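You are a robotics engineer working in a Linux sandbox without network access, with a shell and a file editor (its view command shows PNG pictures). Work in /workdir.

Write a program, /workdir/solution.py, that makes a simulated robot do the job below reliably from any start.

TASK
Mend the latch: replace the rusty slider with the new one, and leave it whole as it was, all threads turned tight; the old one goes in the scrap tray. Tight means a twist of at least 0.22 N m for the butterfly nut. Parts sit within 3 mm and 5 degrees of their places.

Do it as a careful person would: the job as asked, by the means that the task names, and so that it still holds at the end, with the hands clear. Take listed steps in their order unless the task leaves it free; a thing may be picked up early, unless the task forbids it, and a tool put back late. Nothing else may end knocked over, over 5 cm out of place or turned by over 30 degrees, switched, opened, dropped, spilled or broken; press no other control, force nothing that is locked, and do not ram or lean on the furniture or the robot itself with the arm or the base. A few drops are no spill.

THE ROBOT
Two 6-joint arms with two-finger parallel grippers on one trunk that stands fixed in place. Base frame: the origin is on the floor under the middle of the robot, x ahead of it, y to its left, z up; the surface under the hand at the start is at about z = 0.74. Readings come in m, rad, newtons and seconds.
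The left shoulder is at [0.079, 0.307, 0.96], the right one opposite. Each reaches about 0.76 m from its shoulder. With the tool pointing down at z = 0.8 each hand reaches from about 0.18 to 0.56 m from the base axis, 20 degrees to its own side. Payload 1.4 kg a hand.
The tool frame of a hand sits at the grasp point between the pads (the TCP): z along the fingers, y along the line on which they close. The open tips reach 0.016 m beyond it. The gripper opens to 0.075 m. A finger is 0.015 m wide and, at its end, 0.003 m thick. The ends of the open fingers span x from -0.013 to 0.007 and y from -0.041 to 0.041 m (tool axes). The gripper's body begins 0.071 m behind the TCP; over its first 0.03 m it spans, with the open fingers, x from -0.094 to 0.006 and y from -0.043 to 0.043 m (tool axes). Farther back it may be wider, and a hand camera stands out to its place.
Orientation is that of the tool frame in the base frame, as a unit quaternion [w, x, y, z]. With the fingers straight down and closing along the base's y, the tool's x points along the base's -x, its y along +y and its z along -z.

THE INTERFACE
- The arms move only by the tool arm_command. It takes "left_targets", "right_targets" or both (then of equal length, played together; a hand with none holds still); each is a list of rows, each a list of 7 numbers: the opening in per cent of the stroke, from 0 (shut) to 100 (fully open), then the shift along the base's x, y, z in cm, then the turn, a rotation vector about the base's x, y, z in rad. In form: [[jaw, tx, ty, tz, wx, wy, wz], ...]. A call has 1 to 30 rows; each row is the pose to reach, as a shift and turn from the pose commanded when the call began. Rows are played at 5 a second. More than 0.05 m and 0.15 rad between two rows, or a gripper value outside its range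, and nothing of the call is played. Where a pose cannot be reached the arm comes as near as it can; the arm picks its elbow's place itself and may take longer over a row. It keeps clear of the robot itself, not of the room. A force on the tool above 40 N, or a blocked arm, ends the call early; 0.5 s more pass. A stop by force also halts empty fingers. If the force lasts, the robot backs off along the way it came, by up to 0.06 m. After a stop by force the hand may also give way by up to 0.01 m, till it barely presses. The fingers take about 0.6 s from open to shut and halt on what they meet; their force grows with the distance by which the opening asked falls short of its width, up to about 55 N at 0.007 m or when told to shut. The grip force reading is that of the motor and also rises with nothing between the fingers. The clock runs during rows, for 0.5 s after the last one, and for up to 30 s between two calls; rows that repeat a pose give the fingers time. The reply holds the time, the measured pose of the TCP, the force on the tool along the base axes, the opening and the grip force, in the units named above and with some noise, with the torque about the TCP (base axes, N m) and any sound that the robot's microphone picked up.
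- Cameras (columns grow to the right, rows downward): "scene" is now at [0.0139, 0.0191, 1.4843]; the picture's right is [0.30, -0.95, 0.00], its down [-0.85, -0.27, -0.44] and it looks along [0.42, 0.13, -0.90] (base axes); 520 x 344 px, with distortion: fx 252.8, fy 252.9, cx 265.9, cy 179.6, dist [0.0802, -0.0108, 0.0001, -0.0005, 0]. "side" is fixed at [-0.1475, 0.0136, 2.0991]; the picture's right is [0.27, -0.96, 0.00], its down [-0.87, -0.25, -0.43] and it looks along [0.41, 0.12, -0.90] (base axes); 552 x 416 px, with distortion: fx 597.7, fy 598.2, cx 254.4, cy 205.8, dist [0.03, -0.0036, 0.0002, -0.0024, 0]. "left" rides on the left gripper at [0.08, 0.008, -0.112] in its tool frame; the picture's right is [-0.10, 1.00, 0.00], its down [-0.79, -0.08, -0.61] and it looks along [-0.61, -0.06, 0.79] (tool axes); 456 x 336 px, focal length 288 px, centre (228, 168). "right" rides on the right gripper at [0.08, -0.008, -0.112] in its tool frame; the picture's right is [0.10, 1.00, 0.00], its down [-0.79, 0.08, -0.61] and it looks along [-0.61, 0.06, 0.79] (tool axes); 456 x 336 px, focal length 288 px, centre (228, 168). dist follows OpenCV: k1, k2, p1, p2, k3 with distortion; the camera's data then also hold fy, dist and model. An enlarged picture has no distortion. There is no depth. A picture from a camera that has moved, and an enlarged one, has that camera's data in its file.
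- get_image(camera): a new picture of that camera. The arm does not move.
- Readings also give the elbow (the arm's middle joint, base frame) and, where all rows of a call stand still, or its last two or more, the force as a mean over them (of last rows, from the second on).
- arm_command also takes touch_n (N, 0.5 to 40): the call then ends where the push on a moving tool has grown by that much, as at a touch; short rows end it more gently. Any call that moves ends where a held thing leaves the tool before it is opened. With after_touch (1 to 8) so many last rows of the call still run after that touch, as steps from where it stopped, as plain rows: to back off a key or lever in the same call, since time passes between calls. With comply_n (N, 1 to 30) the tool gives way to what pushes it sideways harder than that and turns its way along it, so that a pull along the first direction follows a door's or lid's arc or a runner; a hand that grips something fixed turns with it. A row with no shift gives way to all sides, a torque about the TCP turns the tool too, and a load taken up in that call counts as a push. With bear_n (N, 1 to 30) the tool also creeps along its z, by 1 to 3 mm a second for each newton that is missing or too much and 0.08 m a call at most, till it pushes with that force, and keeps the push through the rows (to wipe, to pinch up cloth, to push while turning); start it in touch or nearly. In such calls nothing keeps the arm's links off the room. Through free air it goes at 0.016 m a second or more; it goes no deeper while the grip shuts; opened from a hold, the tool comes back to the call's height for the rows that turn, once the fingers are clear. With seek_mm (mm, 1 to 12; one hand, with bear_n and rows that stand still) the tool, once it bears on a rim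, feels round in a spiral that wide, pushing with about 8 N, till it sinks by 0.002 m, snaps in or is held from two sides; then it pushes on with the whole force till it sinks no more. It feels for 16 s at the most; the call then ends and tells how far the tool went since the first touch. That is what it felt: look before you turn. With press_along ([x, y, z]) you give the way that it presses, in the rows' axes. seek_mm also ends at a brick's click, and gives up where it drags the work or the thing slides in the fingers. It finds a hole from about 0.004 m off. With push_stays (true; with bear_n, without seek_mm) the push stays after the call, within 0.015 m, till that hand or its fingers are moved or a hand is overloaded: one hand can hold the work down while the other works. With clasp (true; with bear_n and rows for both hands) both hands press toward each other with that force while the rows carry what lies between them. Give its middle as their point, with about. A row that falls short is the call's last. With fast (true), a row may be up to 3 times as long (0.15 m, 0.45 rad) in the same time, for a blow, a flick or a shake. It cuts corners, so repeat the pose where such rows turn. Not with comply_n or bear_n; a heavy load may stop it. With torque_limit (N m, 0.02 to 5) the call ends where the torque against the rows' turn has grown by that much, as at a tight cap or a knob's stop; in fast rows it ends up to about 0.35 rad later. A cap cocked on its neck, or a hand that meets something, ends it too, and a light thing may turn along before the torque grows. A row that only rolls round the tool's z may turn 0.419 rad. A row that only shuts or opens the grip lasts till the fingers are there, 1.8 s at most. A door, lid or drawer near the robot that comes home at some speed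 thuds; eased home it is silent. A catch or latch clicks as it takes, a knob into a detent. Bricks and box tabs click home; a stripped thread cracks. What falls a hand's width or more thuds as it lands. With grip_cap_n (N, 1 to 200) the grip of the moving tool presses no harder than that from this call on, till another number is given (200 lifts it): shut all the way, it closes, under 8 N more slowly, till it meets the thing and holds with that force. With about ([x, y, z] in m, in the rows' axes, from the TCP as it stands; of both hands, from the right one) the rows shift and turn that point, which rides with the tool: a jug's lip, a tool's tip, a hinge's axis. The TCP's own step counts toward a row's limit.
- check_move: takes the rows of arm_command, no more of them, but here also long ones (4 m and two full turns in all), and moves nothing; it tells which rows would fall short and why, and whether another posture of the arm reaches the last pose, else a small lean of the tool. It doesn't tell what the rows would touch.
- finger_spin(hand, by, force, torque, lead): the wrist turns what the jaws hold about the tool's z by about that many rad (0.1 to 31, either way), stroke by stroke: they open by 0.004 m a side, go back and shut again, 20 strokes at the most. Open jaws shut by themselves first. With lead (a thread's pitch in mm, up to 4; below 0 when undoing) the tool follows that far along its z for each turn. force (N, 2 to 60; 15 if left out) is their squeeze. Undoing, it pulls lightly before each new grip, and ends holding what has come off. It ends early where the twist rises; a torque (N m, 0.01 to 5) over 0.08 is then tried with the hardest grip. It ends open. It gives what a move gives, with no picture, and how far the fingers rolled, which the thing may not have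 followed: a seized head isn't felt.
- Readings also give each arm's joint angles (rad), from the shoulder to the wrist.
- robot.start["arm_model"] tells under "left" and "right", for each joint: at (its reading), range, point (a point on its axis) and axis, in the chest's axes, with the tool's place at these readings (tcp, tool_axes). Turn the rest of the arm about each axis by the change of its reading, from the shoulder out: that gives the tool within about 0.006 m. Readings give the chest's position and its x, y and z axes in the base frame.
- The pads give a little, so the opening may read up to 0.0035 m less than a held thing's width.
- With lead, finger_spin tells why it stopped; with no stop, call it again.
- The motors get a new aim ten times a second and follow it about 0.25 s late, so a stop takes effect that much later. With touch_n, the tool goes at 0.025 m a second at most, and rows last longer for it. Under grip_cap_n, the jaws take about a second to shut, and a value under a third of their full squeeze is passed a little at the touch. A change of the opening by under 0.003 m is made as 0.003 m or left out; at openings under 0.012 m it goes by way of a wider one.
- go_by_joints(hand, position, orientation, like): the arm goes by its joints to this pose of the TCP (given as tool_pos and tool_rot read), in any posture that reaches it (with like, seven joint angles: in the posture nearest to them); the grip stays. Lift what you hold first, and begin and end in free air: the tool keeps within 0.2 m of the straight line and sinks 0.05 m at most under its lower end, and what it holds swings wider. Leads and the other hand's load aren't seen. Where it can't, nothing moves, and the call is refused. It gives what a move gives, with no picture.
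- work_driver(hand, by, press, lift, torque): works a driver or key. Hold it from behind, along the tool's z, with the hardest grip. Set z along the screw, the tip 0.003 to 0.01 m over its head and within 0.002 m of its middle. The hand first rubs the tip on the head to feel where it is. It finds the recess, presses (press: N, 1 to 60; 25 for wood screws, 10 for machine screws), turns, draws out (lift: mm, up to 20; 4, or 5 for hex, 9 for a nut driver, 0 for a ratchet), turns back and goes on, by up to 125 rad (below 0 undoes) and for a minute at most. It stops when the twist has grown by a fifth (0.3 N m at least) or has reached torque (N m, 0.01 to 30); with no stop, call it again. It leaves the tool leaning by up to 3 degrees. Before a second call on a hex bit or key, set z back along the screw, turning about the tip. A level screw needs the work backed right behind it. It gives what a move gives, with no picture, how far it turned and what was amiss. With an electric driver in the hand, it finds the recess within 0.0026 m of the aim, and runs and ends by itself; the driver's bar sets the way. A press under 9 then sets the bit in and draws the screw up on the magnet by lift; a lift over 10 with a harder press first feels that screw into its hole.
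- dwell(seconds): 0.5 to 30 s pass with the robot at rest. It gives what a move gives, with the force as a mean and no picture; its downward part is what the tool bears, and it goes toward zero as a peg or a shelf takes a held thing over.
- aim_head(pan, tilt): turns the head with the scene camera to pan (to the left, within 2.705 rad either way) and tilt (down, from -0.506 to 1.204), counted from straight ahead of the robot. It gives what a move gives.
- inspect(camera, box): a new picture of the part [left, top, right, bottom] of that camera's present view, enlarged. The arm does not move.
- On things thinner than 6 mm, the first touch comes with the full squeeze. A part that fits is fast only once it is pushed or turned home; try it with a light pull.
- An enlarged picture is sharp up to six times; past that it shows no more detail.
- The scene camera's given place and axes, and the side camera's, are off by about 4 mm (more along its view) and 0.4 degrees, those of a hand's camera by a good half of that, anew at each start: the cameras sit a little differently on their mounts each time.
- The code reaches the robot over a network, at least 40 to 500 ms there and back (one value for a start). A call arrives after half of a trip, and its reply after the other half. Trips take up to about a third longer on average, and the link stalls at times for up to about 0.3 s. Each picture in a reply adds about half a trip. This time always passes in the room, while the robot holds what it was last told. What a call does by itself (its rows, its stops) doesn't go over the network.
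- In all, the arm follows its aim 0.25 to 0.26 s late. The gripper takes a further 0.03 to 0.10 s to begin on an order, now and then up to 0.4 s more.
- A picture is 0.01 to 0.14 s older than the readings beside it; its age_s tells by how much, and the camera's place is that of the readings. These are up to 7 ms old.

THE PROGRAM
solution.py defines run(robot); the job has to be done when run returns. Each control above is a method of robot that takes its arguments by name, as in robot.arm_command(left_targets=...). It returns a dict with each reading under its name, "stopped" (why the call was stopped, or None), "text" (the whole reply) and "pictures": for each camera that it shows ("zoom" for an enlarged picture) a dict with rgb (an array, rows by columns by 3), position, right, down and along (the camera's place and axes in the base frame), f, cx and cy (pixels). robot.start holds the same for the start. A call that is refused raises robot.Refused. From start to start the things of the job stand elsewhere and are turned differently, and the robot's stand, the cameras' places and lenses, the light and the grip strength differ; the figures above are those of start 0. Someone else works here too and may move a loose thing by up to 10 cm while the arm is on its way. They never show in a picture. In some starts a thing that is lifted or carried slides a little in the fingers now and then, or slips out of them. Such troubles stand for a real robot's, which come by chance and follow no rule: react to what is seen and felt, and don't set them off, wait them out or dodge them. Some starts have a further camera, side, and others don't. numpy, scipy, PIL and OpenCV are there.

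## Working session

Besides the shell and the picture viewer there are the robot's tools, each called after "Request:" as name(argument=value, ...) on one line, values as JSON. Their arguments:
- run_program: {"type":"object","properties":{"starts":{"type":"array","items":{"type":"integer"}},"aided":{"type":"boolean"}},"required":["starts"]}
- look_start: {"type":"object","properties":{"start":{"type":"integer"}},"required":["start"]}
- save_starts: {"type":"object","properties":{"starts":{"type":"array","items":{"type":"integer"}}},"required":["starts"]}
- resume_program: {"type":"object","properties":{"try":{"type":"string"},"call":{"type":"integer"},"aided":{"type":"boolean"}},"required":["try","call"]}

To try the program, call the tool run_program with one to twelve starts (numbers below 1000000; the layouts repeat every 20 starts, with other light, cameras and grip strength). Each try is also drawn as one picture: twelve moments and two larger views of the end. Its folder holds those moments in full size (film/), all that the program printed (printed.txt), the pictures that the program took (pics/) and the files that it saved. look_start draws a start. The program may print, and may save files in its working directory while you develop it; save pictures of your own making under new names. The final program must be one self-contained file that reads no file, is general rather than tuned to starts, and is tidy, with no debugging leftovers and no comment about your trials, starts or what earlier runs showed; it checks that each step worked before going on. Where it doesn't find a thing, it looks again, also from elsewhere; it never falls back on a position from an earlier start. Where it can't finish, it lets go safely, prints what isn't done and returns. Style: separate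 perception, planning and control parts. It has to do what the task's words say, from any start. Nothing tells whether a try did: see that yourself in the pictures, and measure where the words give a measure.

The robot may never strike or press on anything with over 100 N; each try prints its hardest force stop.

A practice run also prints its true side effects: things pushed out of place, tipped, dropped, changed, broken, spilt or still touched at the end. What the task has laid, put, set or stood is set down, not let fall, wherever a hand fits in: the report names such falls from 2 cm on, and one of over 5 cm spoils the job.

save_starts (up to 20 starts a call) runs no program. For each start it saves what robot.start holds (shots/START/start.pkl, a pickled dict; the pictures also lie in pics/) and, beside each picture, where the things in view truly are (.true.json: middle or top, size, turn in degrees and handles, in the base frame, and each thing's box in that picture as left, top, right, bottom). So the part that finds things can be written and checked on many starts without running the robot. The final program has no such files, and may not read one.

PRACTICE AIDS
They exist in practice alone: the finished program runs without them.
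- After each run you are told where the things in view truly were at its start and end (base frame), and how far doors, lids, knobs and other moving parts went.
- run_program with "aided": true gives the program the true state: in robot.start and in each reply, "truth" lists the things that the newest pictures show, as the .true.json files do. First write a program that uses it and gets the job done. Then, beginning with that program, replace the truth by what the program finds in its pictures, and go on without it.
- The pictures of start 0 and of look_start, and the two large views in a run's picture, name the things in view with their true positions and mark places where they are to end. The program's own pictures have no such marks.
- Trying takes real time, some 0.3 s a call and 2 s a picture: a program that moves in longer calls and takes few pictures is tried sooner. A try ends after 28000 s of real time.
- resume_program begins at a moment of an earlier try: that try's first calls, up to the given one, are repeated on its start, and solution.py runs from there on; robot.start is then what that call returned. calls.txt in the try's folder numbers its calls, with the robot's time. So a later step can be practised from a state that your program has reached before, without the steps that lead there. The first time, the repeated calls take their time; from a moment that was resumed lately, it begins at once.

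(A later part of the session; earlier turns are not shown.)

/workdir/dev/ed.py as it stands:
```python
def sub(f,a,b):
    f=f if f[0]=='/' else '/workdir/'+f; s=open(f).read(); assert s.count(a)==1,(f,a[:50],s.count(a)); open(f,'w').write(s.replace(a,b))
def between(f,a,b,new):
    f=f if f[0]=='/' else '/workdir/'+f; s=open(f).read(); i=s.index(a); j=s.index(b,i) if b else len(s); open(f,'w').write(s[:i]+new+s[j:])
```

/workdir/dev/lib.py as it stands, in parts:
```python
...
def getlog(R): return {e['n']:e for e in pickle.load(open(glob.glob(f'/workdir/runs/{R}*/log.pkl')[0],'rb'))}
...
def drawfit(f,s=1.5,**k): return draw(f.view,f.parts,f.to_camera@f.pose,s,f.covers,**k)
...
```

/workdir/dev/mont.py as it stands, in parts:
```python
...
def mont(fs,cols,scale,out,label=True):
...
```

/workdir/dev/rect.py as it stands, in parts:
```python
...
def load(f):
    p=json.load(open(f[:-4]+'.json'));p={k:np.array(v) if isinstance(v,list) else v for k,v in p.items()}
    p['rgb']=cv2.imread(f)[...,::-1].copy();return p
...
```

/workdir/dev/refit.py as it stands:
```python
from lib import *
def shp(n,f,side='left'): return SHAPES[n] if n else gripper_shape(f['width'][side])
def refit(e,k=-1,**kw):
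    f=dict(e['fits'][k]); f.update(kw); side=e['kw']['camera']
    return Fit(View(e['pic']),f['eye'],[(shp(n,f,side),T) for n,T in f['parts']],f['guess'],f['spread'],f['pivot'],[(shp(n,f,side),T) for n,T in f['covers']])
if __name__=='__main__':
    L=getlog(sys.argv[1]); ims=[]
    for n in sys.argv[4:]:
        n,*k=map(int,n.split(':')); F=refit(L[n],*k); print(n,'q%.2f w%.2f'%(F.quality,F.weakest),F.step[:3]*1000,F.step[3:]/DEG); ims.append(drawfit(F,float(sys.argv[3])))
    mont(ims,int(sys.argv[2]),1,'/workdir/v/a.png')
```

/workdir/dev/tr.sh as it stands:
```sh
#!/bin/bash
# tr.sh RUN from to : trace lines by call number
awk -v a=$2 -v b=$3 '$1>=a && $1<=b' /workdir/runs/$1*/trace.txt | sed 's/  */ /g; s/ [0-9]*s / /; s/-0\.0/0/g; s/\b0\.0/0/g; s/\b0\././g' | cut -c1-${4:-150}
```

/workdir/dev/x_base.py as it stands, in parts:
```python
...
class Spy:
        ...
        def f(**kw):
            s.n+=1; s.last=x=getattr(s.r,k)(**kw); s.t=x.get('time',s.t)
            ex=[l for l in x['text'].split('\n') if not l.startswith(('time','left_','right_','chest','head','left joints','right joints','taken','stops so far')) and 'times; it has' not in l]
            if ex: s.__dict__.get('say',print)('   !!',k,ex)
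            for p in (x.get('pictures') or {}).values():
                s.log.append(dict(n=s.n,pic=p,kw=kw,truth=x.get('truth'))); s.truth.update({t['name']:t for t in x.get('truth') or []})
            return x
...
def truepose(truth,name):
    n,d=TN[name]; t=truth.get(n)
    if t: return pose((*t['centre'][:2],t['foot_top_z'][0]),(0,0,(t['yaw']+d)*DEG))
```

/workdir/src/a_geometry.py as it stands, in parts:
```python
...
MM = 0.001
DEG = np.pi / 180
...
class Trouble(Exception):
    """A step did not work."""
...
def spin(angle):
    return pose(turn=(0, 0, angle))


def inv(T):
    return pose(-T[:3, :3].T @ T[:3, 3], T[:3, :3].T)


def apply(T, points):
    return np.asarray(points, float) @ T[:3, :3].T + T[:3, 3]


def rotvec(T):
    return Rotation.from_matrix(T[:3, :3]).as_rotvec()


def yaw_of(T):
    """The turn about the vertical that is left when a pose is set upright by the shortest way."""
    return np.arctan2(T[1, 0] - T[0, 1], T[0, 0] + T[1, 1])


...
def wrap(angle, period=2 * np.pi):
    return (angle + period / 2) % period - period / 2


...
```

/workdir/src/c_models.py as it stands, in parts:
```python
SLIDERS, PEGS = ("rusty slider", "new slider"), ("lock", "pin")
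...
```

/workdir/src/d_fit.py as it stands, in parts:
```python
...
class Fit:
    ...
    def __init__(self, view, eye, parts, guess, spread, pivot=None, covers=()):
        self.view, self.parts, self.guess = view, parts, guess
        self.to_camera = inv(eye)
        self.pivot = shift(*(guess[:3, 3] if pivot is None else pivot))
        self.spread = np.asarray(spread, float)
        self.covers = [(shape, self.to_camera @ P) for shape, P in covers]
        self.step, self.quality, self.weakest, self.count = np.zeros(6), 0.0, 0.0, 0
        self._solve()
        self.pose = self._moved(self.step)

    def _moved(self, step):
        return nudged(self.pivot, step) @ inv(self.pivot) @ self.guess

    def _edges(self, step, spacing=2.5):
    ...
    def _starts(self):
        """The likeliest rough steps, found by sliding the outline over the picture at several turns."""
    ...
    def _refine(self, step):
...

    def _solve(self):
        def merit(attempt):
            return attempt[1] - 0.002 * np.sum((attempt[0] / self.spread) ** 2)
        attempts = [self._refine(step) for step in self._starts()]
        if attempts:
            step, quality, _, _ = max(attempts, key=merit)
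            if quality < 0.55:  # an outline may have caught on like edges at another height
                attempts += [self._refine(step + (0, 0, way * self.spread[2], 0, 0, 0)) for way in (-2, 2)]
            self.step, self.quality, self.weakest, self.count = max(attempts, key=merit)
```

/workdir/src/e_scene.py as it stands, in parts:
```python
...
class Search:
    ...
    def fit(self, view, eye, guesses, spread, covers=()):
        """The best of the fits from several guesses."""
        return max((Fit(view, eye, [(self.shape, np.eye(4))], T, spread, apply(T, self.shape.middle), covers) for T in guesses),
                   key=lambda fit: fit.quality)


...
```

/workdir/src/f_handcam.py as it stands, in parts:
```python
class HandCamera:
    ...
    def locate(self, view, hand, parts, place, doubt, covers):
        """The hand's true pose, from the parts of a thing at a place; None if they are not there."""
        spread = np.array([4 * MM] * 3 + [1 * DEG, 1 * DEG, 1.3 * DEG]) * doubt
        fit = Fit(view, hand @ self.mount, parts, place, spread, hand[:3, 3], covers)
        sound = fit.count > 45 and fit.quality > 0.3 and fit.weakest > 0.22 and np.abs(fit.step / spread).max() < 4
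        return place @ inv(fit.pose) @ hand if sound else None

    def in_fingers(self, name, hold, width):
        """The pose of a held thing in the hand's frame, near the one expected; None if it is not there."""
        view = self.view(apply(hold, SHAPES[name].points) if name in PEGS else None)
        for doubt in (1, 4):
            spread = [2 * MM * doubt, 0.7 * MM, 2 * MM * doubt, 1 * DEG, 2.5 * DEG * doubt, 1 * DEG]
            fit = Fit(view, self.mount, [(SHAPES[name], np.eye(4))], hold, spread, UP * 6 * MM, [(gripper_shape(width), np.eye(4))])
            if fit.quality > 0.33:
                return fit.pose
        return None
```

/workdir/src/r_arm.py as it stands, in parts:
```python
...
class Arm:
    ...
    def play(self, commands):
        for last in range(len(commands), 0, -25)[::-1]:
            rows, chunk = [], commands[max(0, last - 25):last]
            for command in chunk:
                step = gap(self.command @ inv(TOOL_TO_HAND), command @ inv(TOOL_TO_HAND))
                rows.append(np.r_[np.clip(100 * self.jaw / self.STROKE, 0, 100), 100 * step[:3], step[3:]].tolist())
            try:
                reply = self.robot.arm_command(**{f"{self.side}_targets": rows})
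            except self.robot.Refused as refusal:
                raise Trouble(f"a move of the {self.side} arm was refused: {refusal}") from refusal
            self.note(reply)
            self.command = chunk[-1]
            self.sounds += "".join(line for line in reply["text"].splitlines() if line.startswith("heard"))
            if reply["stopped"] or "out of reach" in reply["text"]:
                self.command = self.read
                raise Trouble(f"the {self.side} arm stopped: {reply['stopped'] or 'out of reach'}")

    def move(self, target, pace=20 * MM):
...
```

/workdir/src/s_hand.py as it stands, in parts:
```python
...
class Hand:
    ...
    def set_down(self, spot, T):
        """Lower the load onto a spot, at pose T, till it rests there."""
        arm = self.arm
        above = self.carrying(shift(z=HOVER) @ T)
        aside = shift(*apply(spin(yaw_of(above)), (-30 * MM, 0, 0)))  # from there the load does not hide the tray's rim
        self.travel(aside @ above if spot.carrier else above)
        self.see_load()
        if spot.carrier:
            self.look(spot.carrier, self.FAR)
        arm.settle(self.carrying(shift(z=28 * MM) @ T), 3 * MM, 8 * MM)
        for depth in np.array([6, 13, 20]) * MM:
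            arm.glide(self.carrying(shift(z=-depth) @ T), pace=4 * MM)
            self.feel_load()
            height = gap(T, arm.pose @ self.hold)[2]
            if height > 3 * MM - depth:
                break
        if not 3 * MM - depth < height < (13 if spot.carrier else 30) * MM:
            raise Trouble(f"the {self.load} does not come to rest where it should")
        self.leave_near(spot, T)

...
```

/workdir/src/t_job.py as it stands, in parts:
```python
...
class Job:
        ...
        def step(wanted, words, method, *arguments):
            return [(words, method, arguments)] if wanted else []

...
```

```bash
cd /workdir/dev; cat > t.py <<'E'
from refit import *
ims=[]
for r,ns in (('028_start107',(93,97)),('028_start112',(116,119))):
    L=getlog(r)
    for n in ns:
        if L[n].get('fits'):
            F=max((refit(L[n],k) for k in range(len(L[n]['fits']))),key=lambda f:f.quality); im=drawfit(F,3 if n==93 else 1.3)
            if n==93: im=im[300:747,440:1116]
        else: im=cv2.resize(L[n]['pic']['rgb'][...,::-1],None,fx=1.3,fy=1.3)
        ims.append(im)
mont(ims,2,1,'/workdir/v/a.png')
E
python3 t.py
```

```text
(no output)
```

View /workdir/v/a.png

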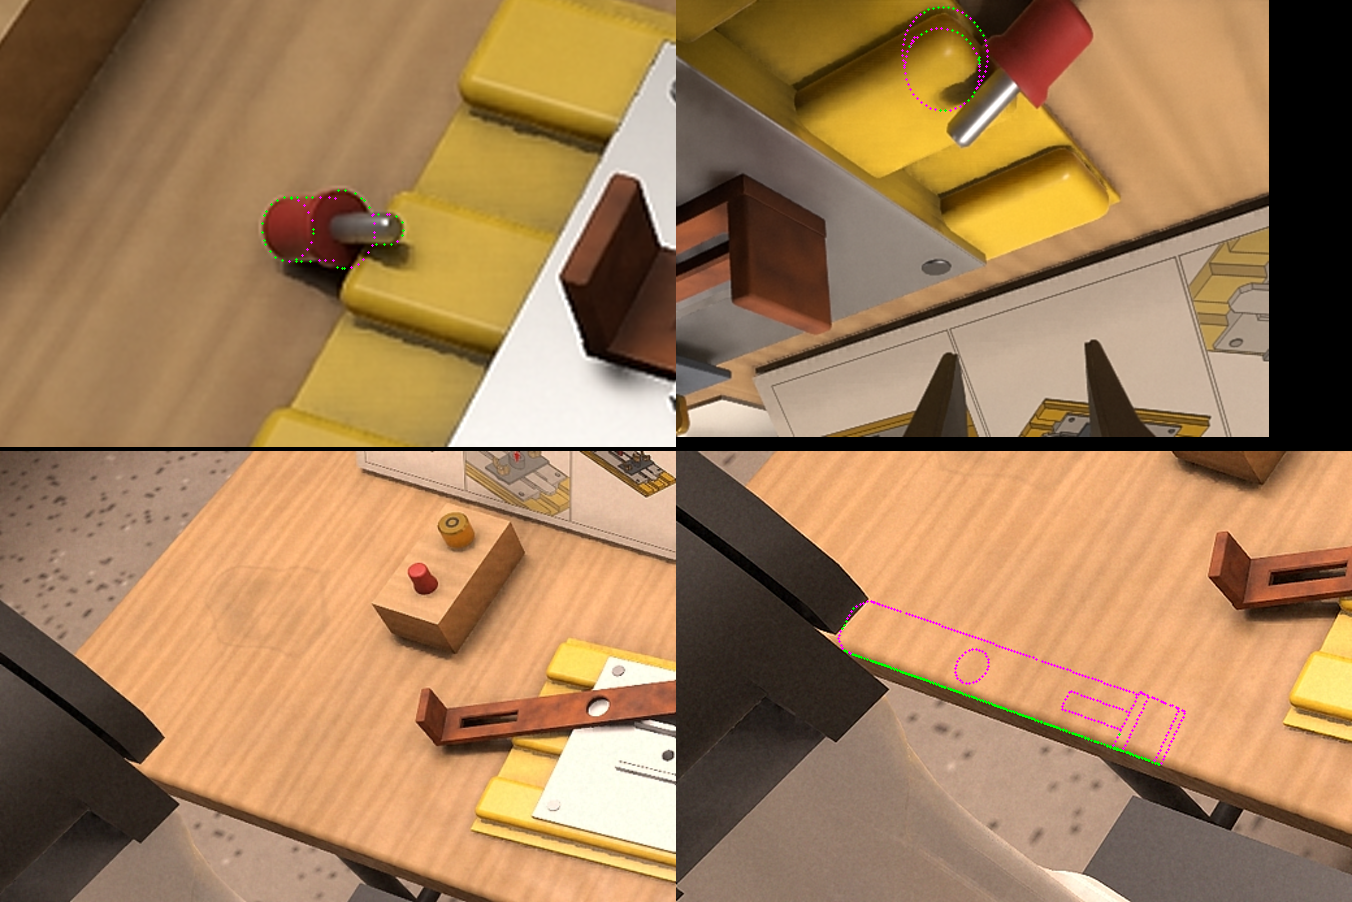

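```bash
cd /workdir; grep -nE "TROUBLE|MOVE " runs/028_start117/trace.txt | cut -c1-110 | sed -n 4,20p; dev/tr.sh 028_start117 183 212 130 | grep -v -E "seated|examine|measure"; echo; dev/tr.sh 028_start109 88 98 130 | grep -E "fit|set_d|settle|MOVE|TROUB"
```

```text
90:101 310s MOVE rusty slider left w6/-90/-30 tray [5 0 4] 0
103:118 364s MOVE new slider left w6/-90/0 None [400 375 740] 10
110:127 391s TROUBLE the new slider has slipped from the fingers
136:153 406s MOVE new slider left w6/-90/-20 None [420 375 740] 10
143:163 485s TROUBLE the new slider has slipped from the fingers
166:186 498s MOVE new slider left w6/-90/10 None [400 375 740] 10
177:202 584s MOVE new slider left w6/90/0 plate [20 0 18] 0
219:260 784s TROUBLE the new slider does not go under the cover
238:277 791s MOVE new slider left w6/90/-0 plate [20 0 18] 0
275:328 1000s TROUBLE the new slider does not go under the cover
294:345 1007s MOVE new slider left w6/90/-0 plate [20 0 18] 0
347:415 1271s MOVE pin left w15/0/0 plate [-28 0 6] 0
360:428 1313s TROUBLE the plate is not where it was
378:446 1326s MOVE pin left w15/0/0 holder [-26 0 21] 120
390:458 1390s MOVE pin left w15/165/0 plate [-28 0 6] 0
446:526 1577s MOVE lock left w24/0/-20 plate [40 0 10] 0
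186 FIT_SLIDER
186 MOVE new slider left w6/-90/10 None [400 375 740] 10
188 travel left [281 -24 802] off [-2.7 2.0 2.4][.1 .5 .3] trim [0 0 0][0 0 0]
189 fit locate rusty slider q0.59 w0.50 n368 [1.2 4.5 .8][-1.3 .3 -.1]
190 settle z38 off [-.5 .8 -1.5][.2 .2 -.2] F [-0 0 0] w25.8
191 fit locate rusty slider q0.57 w0.54 n342 [-.7 -.3 .6][-.1 .1 .1]
192 centre_on z14 off [-.4 .6 .7][-.1 0 -.1] F [-0 1 1] w25.8
196 travel left [299 360 803] off [1.2 -1.2 4.1][-.2 -.4 -.1] trim [.2 -.3 .5][-.1 -.1 .1]
197 fit in_fingers rusty slider q0.56 w0.55 n270 [1.0 -.1 -.4][-.3 -.8 -.3]
198 settle z43 off [-.9 -.8 .3][-.2 .1 -.1] F [2 0 -2] w6.8
199 set_down z9 off [2.2 2.0 4.0][.7 -.2 -.1] F [-0 -1 2] w6.8
202 MOVED [('new slider', [.4, .375, .81], 10.0, 1)]
202 MOVE new slider left w6/90/0 plate [20 0 18] 0
204 travel left [302 359 801] off [-1.6 -.2 -.7][-.2 .9 -.5] trim [.5 0 .4][0 -.1 .1]
205 fit locate rusty slider q0.66 w0.64 n439 [-1.8 -.2 -4.0][.5 .5 .1]
206 settle z38 off [-1.1 -.1 -.6][-.1 .1 .2] F [0 0 -0] w25.8
207 fit locate rusty slider q0.67 w0.66 n413 [.1 -.7 -.6][.1 0 -.1]
208 centre_on z13 off [.7 .6 .5][.1 -.1 -.1] F [1 1 -0] w25.8
211 travel left [398 365 819] off [1.3 2.4 2.4][.4 -1.1 .5] trim [.9 0 .7][0 -.1 0]
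212 fit in_fingers rusty slider q0.59 w0.33 n333 [-.9 0 -1.0][.2 -1.2 -.4]

91 fit in_fingers rusty slider q0.64 w0.53 n302 [2.4 .1 .4][.3 -.1 0]
92 fit locate tray q0.62 w0.61 n461 [-6.8 .4 -3.8][-.7 2.0 -.6]
93 settle z45 off [-.5 .2 -1.0][.3 .1 0] F [1 -0 -3] w6.7
94 set_down z11 off [4.4 -6.9 16.1][-2.2 -.8 .1] F [-4 4 0] w6.7
94 TROUBLE the rusty slider does not come to rest where it should
```

```bash
cd /workdir; dev/tr.sh 028_start117 213 232 130 | grep -v -E "seated|examine|measure"; echo ...; dev/tr.sh 028_start117 346 446 130 | grep -E "enter|slide |MOVE|in_fing|draw|locate hol|locate plate q0.[0-3]|TROUB|seated pin|fallen|pass_rim|!!" | tail -32
```

```text
213 fit locate plate q0.53 w0.38 n477 [-4.6 2.5 -.7][.4 .5 -.3]
214 settle z44 off [.7 -.1 -.4][-.2 -.2 0] F [0 -1 -3] w6.8
215 fit in_fingers rusty slider q0.64 w0.51 n333 [-.2 .3 -.2][-.2 -.7 -.1]
216 fit locate plate q0.46 w0.43 n499 [-.4 .9 .2][.2 -.1 .6]
217 settle z41 off [-.5 -.1 -.6][-.1 .1 .1] F [0 -0 -3] w6.8
219 enter_slider z29 off [4.8 -4.2 6.5][-1.5 -1.3 .1] F [-1 0 1] w6.8
220 slide z24 off [6.7 -11.2 9.8][-3.6 -1.7 0] F [-1 -0 2] w6.8
222 slide z24 off [4.7 19.1 15.1][2.0 -1.3 -.3] F [-2 6 5] w6.8
223 slide z24 off [3.4 28.1 15.0][3.6 -1.1 -.4] F [-1 9 5] w6.8
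225 slide z29 off [5.0 -11.3 7.6][-3.4 -1.4 -.1] F [0 0 1] w6.8
226 fit locate plate q0.45 w0.43 n499 [-.1 1.7 -.2][1.2 -.4 .5]
228 settle z45 off [.8 .3 -.8][.1 -.1 -.1] F [-0 -0 -3] w6.8
229 fit in_fingers rusty slider q0.61 w0.34 n328 [.1 -.3 .4][0 -.3 0]
230 fit locate plate q0.47 w0.42 n498 [-.2 -3.1 .9][-.2 .1 -.1]
231 settle z40 off [-.8 -1.0 -.2][-.2 .2 -.1] F [-5 -1 -3] w6.8
232 settle z40 off [.7 .4 .6][-.1 -.2 .2] F [-0 -0 -3] w6.8
...
348 fit in_fingers rusty slider q0.60 w0.37 n324 [-.2 -.2 .3][.4 -4.9 -.2]
351 fit in_fingers rusty slider q0.67 w0.51 n327 [-.5 .4 .6][.2 -1.0 -.1]
356 enter_slider z27 off [2.3 -5.3 6.7][-1.8 -.5 .1] F [-1 0 0] w6.8
357 slide z22 off [2.6 -12.5 10.6][-4.0 -.8 .1] F [-1 -1 2] w6.8
359 slide z21 off [.6 18.6 15.8][1.8 -.1 -.7] F [0 8 4] w6.8
360 slide z22 off [-.7 27.8 15.7][3.5 0 -.7] F [-0 9 5] w6.8
362 slide z27 off [-.1 -7.7 6.3][-2.3 0 0] F [1 -0 -1] w6.8
366 fit in_fingers rusty slider q0.67 w0.51 n327 [-.2 .1 .6][-.1 0 0]
373 enter_slider z26 off [1.7 -5.7 6.9][-2.3 -.5 .1] F [1 0 1] w6.8
374 slide z21 off [2.5 -12.4 11.1][-4.2 -.9 -.1] F [-2 -1 4] w6.8
376 slide z21 off [.6 19.4 15.7][1.7 -.5 -.9] F [-2 6 6] w7.2
377 slide z21 off [-.7 28.3 15.5][3.5 -.3 -1.1] F [-2 10 6] w6.8
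379 slide z26 off [-1.1 -10.6 6.3][-3.1 0 0] F [-2 0 -0] w6.8
383 fit in_fingers rusty slider q0.67 w0.50 n327 [0 0 .6][.1 -.6 .1]
390 enter_slider z25 off [-1.9 -4.6 6.4][-1.4 .3 .2] F [-3 -1 0] w6.8
391 slide z20 off [-1.6 -10.6 10.8][-3.2 .3 0] F [-2 -1 2] w6.8
393 slide z20 off [-1.1 .3 10.7][-.8 .2 -.2] F [2 1 2] w6.8
396 MOVED [('new slider', [.406, .271, .782], -82.0, 3)]
409 slide z28 off [10.1 -4.1 6.7][-1.2 -2.0 .3] F [-1 0 -1] w6.8
411 slide z28 off [10.1 -4.4 6.0][-1.2 -2.1 .2] F [-1 0 1] w6.8
415 MOVE pin left w15/0/0 plate [-28 0 6] 0
417 fit locate holder q0.57 w0.50 n435 [-2.9 9.2 4.7][.6 2.0 1.6]
419 fit locate holder q0.57 w0.51 n465 [-.7 .1 .6][.1 .3 0]
422 draw_peg z56 off [-.1 -.2 -1.2][-.1 .1 .3] F [1 1 -0] w15.2
423 draw_peg z73 off [.1 .6 .7][.1 -.1 .1] F [-2 -1 -1] w15.2
424 fit in_fingers pin q0.52 w0.40 n64 [1.3 .2 .6][-.5 1.4 0]
425 fit locate holder q0.60 w0.54 n382 [.8 .2 .4][.1 .3 -.5]
428 TROUBLE the plate is not where it was
446 MOVE pin left w15/0/0 holder [-26 0 21] 120
```

```bash
cd /workdir; dev/tr.sh 028_start117 396 428 130 | grep -E "locate plate|measure|travel|centre|shove" ; cd dev; python3 refit.py 028_start117 3 1.3 215 216 230 408 410 428:0
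```

```text
397 travel left [406 338 823] off [-.7 .2 -1.1][0 .7 0] trim [1.1 -.3 .7][.2 -.1 .2]
398 fit locate plate q0.53 w0.49 n817 [3.7 1.3 -2.5][0 .1 -1.0]
400 fit locate plate q0.53 w0.50 n799 [.7 1.0 -.4][.2 -.1 -.1]
400 fit measure rusty slider q0.61 w0.59 n370 [0 0 0][0 0 0]
401 centre_on z35 off [-.3 .2 -.1][.1 0 .2] F [-0 0 -2] w25.8
402 shove z35 off [-1.1 2.3 -.3][.7 .1 .4] F [0 0 -0] w25.8
403 shove z35 off [-1.9 3.0 -.6][.7 .2 .4] F [-2 -0 0] w25.8
404 shove z35 off [-1.9 3.4 -.8][.7 .3 .5] F [-1 1 -1] w25.8
405 shove z35 off [-1.8 5.8 -1.3][1.3 .3 .6] F [-2 1 -1] w25.8
406 centre_on z35 off [-.7 .9 .1][.3 0 .2] F [2 -0 -0] w25.8
408 fit locate plate q0.56 w0.54 n568 [-.4 -.1 -.1][-.1 .5 -.2]
410 fit locate plate q0.57 w0.55 n578 [.3 -1.0 .2][-.1 0 -.2]
412 fit locate plate q0.57 w0.54 n582 [-.2 -.1 -.1][0 0 0]
416 travel left [470 515 832] off [1.7 2.6 5.4][1.2 -.6 -.6] trim [1.1 -.7 .5][.1 -.1 .1]
420 centre_on z44 off [-.3 -.5 -1.2][-.3 -.1 .1] F [-2 -0 0] w31.5
427 travel left [416 192 817] off [3.9 1.1 7.2][.3 -.9 .4] trim [.9 -.7 .4][.1 0 0]
428 fit locate plate q0.43 w0.19 n1181 [-7.7 -2.1 -6.2][-1.9 -.5 -.7]
428 fit locate plate q0.43 w0.19 n1188 [-7.8 -2.0 -6.2][-2.0 -.5 -.7]
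215 q0.64 w0.51 [-0.2  0.3 -0.2] [-0.2 -0.7 -0.1]
216 q0.46 w0.43 [-0.4  0.9  0.2] [ 0.2 -0.1  0.6]
230 q0.47 w0.42 [-0.2 -3.1  0.9] [-0.2  0.1 -0.1]
408 q0.56 w0.54 [-0.4 -0.1 -0.1] [-0.1  0.5 -0.2]
410 q0.57 w0.55 [ 0.3 -1.   0.2] [-0.1  0.  -0.2]
428 q0.43 w0.19 [-7.7 -2.1 -6.2] [-1.9 -0.5 -0.7]
```

View /workdir/v/a.png

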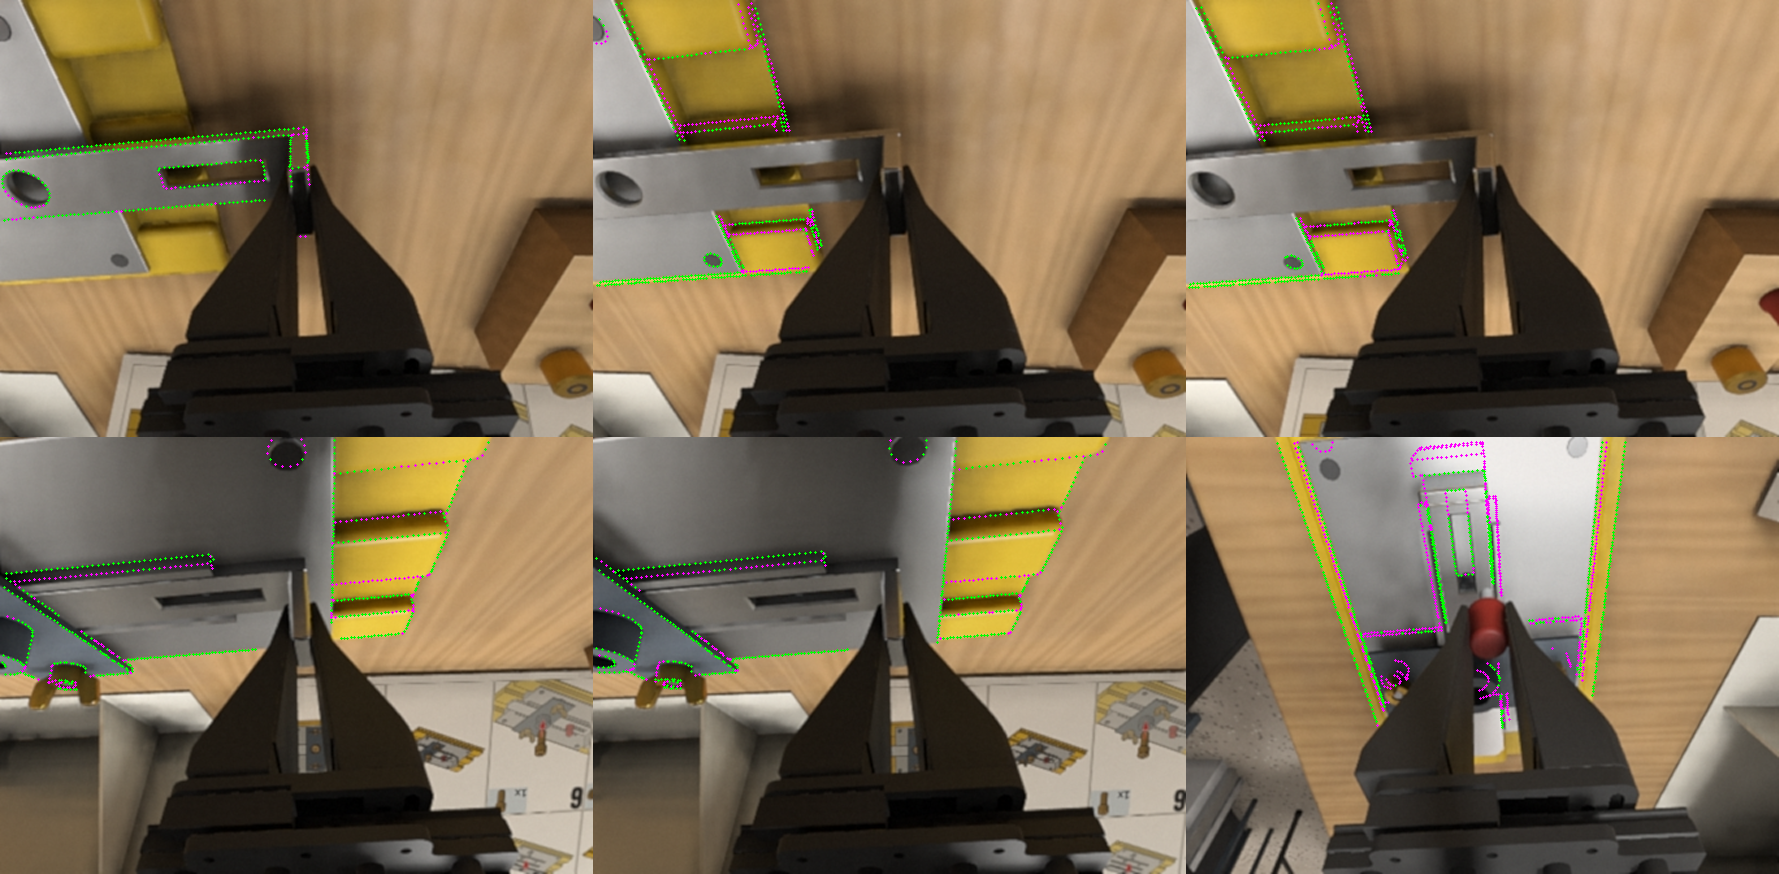

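```bash
cd /workdir/dev; cat > t.py <<'E'
from refit import *
for d in sorted(glob.glob('/workdir/runs/028_*')):
    L=getlog(d.split('/')[-1]); tr=open(d+'/trace.txt').read().splitlines()
    for n in [int(l.split()[0]) for l in tr if 'enter_slider' in l]:
        m=max(k for k in L if k<n); e=L[m]; f=e['fits'][-1]; t={t['name']:t for t in e['truth']}; P=truepose(t,'plate'); s=t['slider']
        B=inv(f['pose'])@f['covers'][1][1]; H=inv(f['covers'][1][1])@f['covers'][0][1]
        ok=[l for l in tr if n<int(l.split()[0])<n+7 and 'MOVED' in l]
        print(d[-3:],m,'true',apply(inv(P),s['centre'])*1000,s['yaw']-t['latch plate']['yaw'],s['tilt'],'believed',apply(B,(0,0,.017))*1000,rotvec(B)/DEG,'lean %.1f'%(rotvec(spin(-yaw_of(H))@H)[1]/DEG),'OK' if ok else '-')
E
python3 t.py | sed 's/  */ /g'
```

```text
100 197 true [-98.7 0.8 44. ] 0.0 1 believed [-98.6 1.5 44. ] [ 0.4 0.3 -0.8] lean -19.8 OK
101 189 true [-100. -4.6 46. ] 0.0 1 believed [-101.6 -4.4 47.6] [ 0.6 -0.8 -1. ] lean -9.3 OK
103 186 true [-102.9 2.2 46. ] 0.0 0 believed [-103.3 1.1 47.3] [ 0.3 -0.1 -0.2] lean 0.8 OK
109 173 true [-101.4 -2.9 45. ] 0.0 2 believed [-99.9 1. 42.2] [-0.4 -0. 0.6] lean -29.9 -
109 188 true [-100.8 -6. 48. ] 0.0 1 believed [-101.7 -1.9 46.2] [-0.7 -0.1 -0.1] lean -30.5 OK
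113 178 true [-101.3 -0.8 46. ] 0.0 1 believed [-101.8 -1.3 47.5] [ 1. -0.5 -0.3] lean 1.1 OK
115 230 true [-100.4 -2.4 47. ] 0.0 0 believed [-100.6 -1.3 46.9] [-0.2 -0.4 -0.7] lean -10.8 OK
116 219 true [-103.4 -8.4 51. ] 1.0 2 believed [-103.9 -5.3 50.5] [ 0.8 -0.7 -0.2] lean -9.9 OK
117 216 true [-99.6 1.1 46. ] -1.0 1 believed [-100.1 0. 47.2] [ 0.7 -0.5 -0.5] lean 1.9 -
117 230 true [-103.5 2.6 43. ] 0.0 1 believed [-104.2 1.9 45. ] [0.6 0.3 0. ] lean 2.2 -
117 246 true [-101.5 2.4 43. ] 0.0 2 believed [-103.6 1.3 45.9] [ 0.9 0.4 -0.2] lean 3.0 -
117 284 true [-100.6 1.3 46. ] -1.0 2 believed [-101.9 0.2 47.5] [ 1.5 -0.3 -0.6] lean 4.3 -
117 298 true [-101.5 2.4 44. ] 0.0 2 believed [-103.4 1.4 46.3] [0.9 0.2 0.1] lean 4.9 -
117 314 true [-102.5 2.5 43. ] 0.0 2 believed [-103.8 1.4 45.2] [0.7 0.7 0.1] lean 5.4 -
117 352 true [-101.7 0.4 45. ] -1.0 2 believed [-101.9 -0.1 47. ] [ 1.1 -0.1 -0.5] lean 5.9 -
117 367 true [-100.6 1.3 44. ] 0.0 1 believed [-102. 0.4 47.2] [-0.2 0.1 0.1] lean 5.8 -
117 384 true [-100.5 2.3 42. ] 1.0 3 believed [-101.7 0.9 45.6] [0.7 0.3 0.2] lean 6.4 OK
```

```bash
cd /workdir/dev; cat > t.py <<'E'
from refit import *
for d in sorted(glob.glob('/workdir/runs/028_*')):
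    L=getlog(d.split('/')[-1]); tr=open(d+'/trace.txt').read().splitlines(); t={}
    for m,e in L.items():
        t.update({t['name']:t for t in e['truth']}); f=e.get('fits',[{}])[-1]
        if f.get('who')=='locate' and f['parts'][0][0]=='tray':
            P=truepose(t,'tray'); s=t['rusty slider']; P=P@spin(np.pi*(abs(wrap(yaw_of(P)-yaw_of(f['pose'])))>1))
            B=inv(f['pose'])@f['covers'][1][1]; B0=inv(f['guess'])@f['covers'][1][1]
            print(d[-3:],m,'true',apply(inv(P),s['centre'])*1000,s['tilt'],'before',apply(B0,(0,0,.017))*1000,'after',apply(B,(0,0,.017))*1000,(B[:3,2]/DEG)[:2],[l[l.index('z'):] for l in tr if m<int(l.split()[0])<m+5 and 'set_down' in l][:1])
big=[]
for d in sorted(glob.glob('/workdir/runs/02[578]_*')):
    for l in open(d+'/trace.txt'):
        if 'in_fingers' in l and ('pin' in l or 'lock' in l):
            v=np.array(l[l.index('['):].replace('[',' ').replace(']',' ').split(),float)
            if np.abs(v[:3]).max()>2.6 or np.abs(v[3:]).max()>3: print(d[-12:],l.strip())
E
python3 t.py | sed 's/  */ /g'
```

```text
100 112 true [ -7.9 -39.5 77. ] 1 before [ -6.1 -31. 79.8] after [ -8.9 -37.4 75.7] [ 0.7 -0.2] ['z13 off [1.2 -3.7 4.9][-0.6 -0.2 -0.1] F [2 -1 -1] w6.8']
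101 120 true [ -8.2 -33.1 76. ] 1 before [ -5.4 -32.8 80.2] after [ -8.1 -31.3 73.7] [0.2 0.7] ['z12 off [2.9 1.1 4.5][0.2 -0.6 0.1] F [2 -4 -3] w6.7']
103 112 true [-10. -42.7 79. ] 2 before [ -9.9 -33.9 83.1] after [-10.8 -40.8 77. ] [1.5 0.4] ['z13 off [2.3 -3.9 4.5][-0.9 -0.4 0.1] F [1 -2 -2] w6.7']
109 92 true [-7.8 25.1 74. ] 1 before [-1.3 28.9 80.8] after [-7.4 25.6 87.1] [1.8 1. ] ['z11 off [4.4 -6.9 16.1][-2.2 -0.8 0.1] F [-4 4 0] w6.7']
109 120 true [-5.1 24.2 68. ] 1 before [-2.7 28.2 76. ] after [-5.5 25. 79.9] [1.4 1.3] ['z11 off [3.7 -8.0 14.5][-2.2 -0.6 0.2] F [1 0 -0] w6.7']
113 107 true [13.7 32.4 77. ] 2 before [-1.5 27.1 80.6] after [13.3 27.9 72.9] [-2.4 -2.6] ['z15 off [2.8 -2.8 4.0][-0.7 -0.7 -0.0] F [1 -1 -2] w6.7']
115 162 true [ -9.3 -41.7 72. ] 1 before [ -8.5 -33.2 79.8] after [ -9.3 -38.3 70.1] [-0. -0.3] ['z14 off [1.0 -4.0 5.8][-0.9 -0.3 -0.2] F [2 -2 -2] w6.6']
116 112 true [ -5.8 -41.7 64. ] 1 before [ -6.2 -33.9 74.6] after [ -6.2 -38.8 62.8] [ 0.4 -1.3] ['z15 off [0.3 -2.2 6.1][-0.5 -0.5 0.1] F [0 -1 -2] w6.7']
117 113 true [11.6 48.9 76. ] 1 before [ 7.6 32.9 79.7] after [11.5 46.6 74. ] [-1.5 0.5] ['z14 off [1.3 -2.2 4.3][-0.5 -0.2 -0.1] F [-4 6 -2] w6.8']
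/025_start63 264 746s fit in_fingers lock q0.65 w0.59 n267 [2.7 -0.3 -1.6][-0.3 -1.0 0.2]
/025_start71 64 170s fit in_fingers pin q0.51 w0.51 n63 [-2.7 0.2 0.9][-0.0 -1.1 -0.0]
```

```bash
cd /workdir/dev; cat drops.py; python3 - <<'E'
from ed import *
between('src/d_fit.py','    def _solve(self):',None,'''    def _solve(self):
        def merit(attempt):
            return attempt[1] - 0.002 * np.sum((attempt[0] / self.spread) ** 2)
        attempts = [self._refine(step) for step in self._starts()]
        if attempts:
            self.step, self.quality, self.weakest, self.count = max(attempts, key=merit)

    def shake(self):
        """Try again from all sides, in case the outline has caught on like edges beside the right ones."""
        for away in np.vstack([np.eye(6)[:3], -np.eye(6)[:3]]) * 2 * self.spread + self.step:
            attempt = self._refine(away)
            if attempt[1] > self.quality + 0.06:
                self.step, self.quality, self.weakest, self.count = attempt
''')
sub('src/d_fit.py','''        self._solve()
        self.pose = self._moved(self.step)
''','''        self._solve()

    @property
    def pose(self):
        return self._moved(self.step)
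''')
sub('src/f_handcam.py','''        sound = fit.count''','''        if fit.weakest < 0.45:
            fit.shake()
        sound = fit.count''')
sub('src/f_handcam.py','''1 * DEG, 2.5 * DEG * doubt, 1 * DEG]''','''1 * DEG, (2.5 if name in PEGS else 1) * DEG * doubt, 1 * DEG]''')
sub('src/s_hand.py','(13 if spot.carrier else 30) * MM','25 * MM')
sub('src/r_arm.py','''            if reply["stopped"] or "out of reach" in reply["text"]:
                self.command = self.read
                raise Trouble(f"the {self.side} arm stopped: {reply['stopped'] or 'out of reach'}")
''','''            if reply["stopped"]:
                self.command = self.read
                raise Trouble(f"the {self.side} arm {reply['stopped']}")
''')
E
grep -h "out of reach" ../runs/0*/trace.txt ../runs/0*/printed.txt | sed 's/.*!!//' | cut -c1-330 | sort | uniq -c | sort -rn | awk 'NR<3 || length($0)>230' | head -6
cat > t.py <<'E'
from refit import *
out=pickle.load(open('/tmp/looks.pkl','rb'))
es=[e for e in out if (e['run'][-2:],e['n']) in (('65',25),('94',106))]+[getlog('028_start117')[428],getlog('028_start109')[92],getlog('028_start113')[107]]
for e in es:
    F=refit(e,0); a='%.2f %.2f'%(F.quality,F.weakest),F.step[:3]*1000; F.shake(); print(a,'%.2f %.2f'%(F.quality,F.weakest),F.step[:3]*1000,F.step[3:]/DEG)
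E
python3 t.py
```

```text
from lib import *
def cases(pat='026'):
    out=[]
    for d in sorted(glob.glob(f'/workdir/runs/{pat}_start*/log.pkl')):
        L=pickle.load(open(d,'rb'))
        for i,e in enumerate(L):
            if 'drop' in e:
                P=L[i+1:i+9]; name=e['drop'][0]; tr={t['name']:t for p in L[:i+9] for t in p.get('truth') or []}
                out.append(dict(run=d.split('/')[-2],name=name,T=e['drop'][1],places=e['places'],pics=P,truth=tr,t=tr[TN[name][0]],call=P[0]['n']-1))
    return out
if __name__=='__main__':
    C=cases(); ims=[]
    for k,c in enumerate(C):
        print(k,c['run'],c['call'],c['name'],'h%.0f'%((c['T'][2,3]-TABLE)*1000),'went %.0f'%(norm(np.array(c['t']['centre'])[:2]-c['T'][:2,3])*1000),c['t']['tilt'])
        im=c['pics'][-1]['pic']['rgb'][...,::-1]; im=cv2.resize(im[:,88:432] if c['name'] in SLIDERS else im[72:272,160:360],(250,250),interpolation=cv2.INTER_AREA); cv2.putText(im,str(k),(3,14),0,.5,(0,0,255)); ims.append(im)
    mont(ims,7,1,'/workdir/v/a.png')
     12 Trouble in standing the lock in the holder: the left arm stopped: out of reach.
      4 Trouble in letting go: the left arm stopped: out of reach.
      1 dict_keys(['stopped', 'text', 'time', 'left_tool_pos', 'left_tool_rot', 'left_ft_force', 'left_ft_torque', 'left_width', 'left_gripper_force', 'left_joint angles', 'left_elbow', 'left hand out of reach, approached as far as the arm can', 'right_tool_pos', 'right_tool_rot', 'right_ft_force', 'right_ft_torque', 'right_width', 'rig
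('0.41 0.35', array([-0. ,  1.9,  1.5])) 0.69 0.64 [ 2.1 -1.3 -9.2] [ 0.2  0.3 -0.2]
('0.44 0.41', array([-5.9, -7.9, -9.4])) 0.55 0.53 [-7.9 -8.4  1. ] [ 0.7 -1.5 -0.1]
('0.43 0.19', array([-7.7, -2.1, -6.2])) 0.55 0.48 [ -6.6 -14.5  -5.6] [-2.1 -0.6 -0.7]
('0.62 0.61', array([-6.8,  0.4, -3.8])) 0.62 0.61 [-6.8  0.4 -3.8] [-0.7  2.  -0.6]
('0.58 0.50', array([-13.5,  -5.8,   5.3])) 0.58 0.50 [-13.5  -5.8   5.3] [-1.8  1.2 -0.5]
```

```bash
cd /workdir; grep -E "^ *(8[0-4]|14[7-9])\b" runs/028_start105/calls.txt | cut -c1-160; grep -E "^ *(9[2-8])\b" runs/028_start94/calls.txt | cut -c1-160; grep -h "out of reach, app" runs/0*/trace.txt runs/0*/printed.txt | grep -v dict_keys | sed 's/.*can: //' | cut -c1-150 | sort | uniq | tail -12
```

```text
80 205.2 s arm_command
81 205.6 s inspect
82 208.0 s arm_command
83 210.3 s arm_command
84 211.4 s arm_command
147 373.0 s inspect
148 375.0 s arm_command
149 376.1 s arm_command
92 216.0 s arm_command
93 217.4 s arm_command
94 219.2 s arm_command
95 220.0 s arm_command
96 221.6 s arm_command
97 222.4 s arm_command
98 223.8 s arm_command
row 1 (row 1: the arm would meet the robot's body; short by 0.023 m and 0.0 rad)"]
row 1 (row 1: the arm would meet the robot's body; short by 0.024 m and 0.0 rad)"]
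row 10 (row 10: joint 4 at its end (1 is at the shoulder); short by 0.028 m and 0.0 rad)
row 13 (row 13: joint 4 at its end (1 is at the shoulder); short by 0.014 m and 0.017 rad)']
row 15 (row 15: joint 4 at its end (1 is at the shoulder); short by 0.027 m and 0.105 rad)']
row 2 (row 2: joint 4 at its end (1 is at the shoulder); short by 0.01 m and 0.087 rad)']
row 3 (row 3: joint 4 at its end (1 is at the shoulder); short by 0.01 m and 0.07 rad)']
row 4 (row 4: joint 4 at its end (1 is at the shoulder); short by 0.003 m and 0.035 rad)']
row 4 (row 4: joint 4 at its end (1 is at the shoulder); short by 0.004 m and 0.052 rad)']
row 4 (row 4: joint 4 at its end (1 is at the shoulder); short by 0.008 m and 0.105 rad)']
row 6 (row 6: the arm would meet the robot's body; short by 0.005 m and 0.0 rad)"]
row 7 (row 7: joint 4 at its end (1 is at the shoulder); short by 0.003 m and 0.087 rad)']
```

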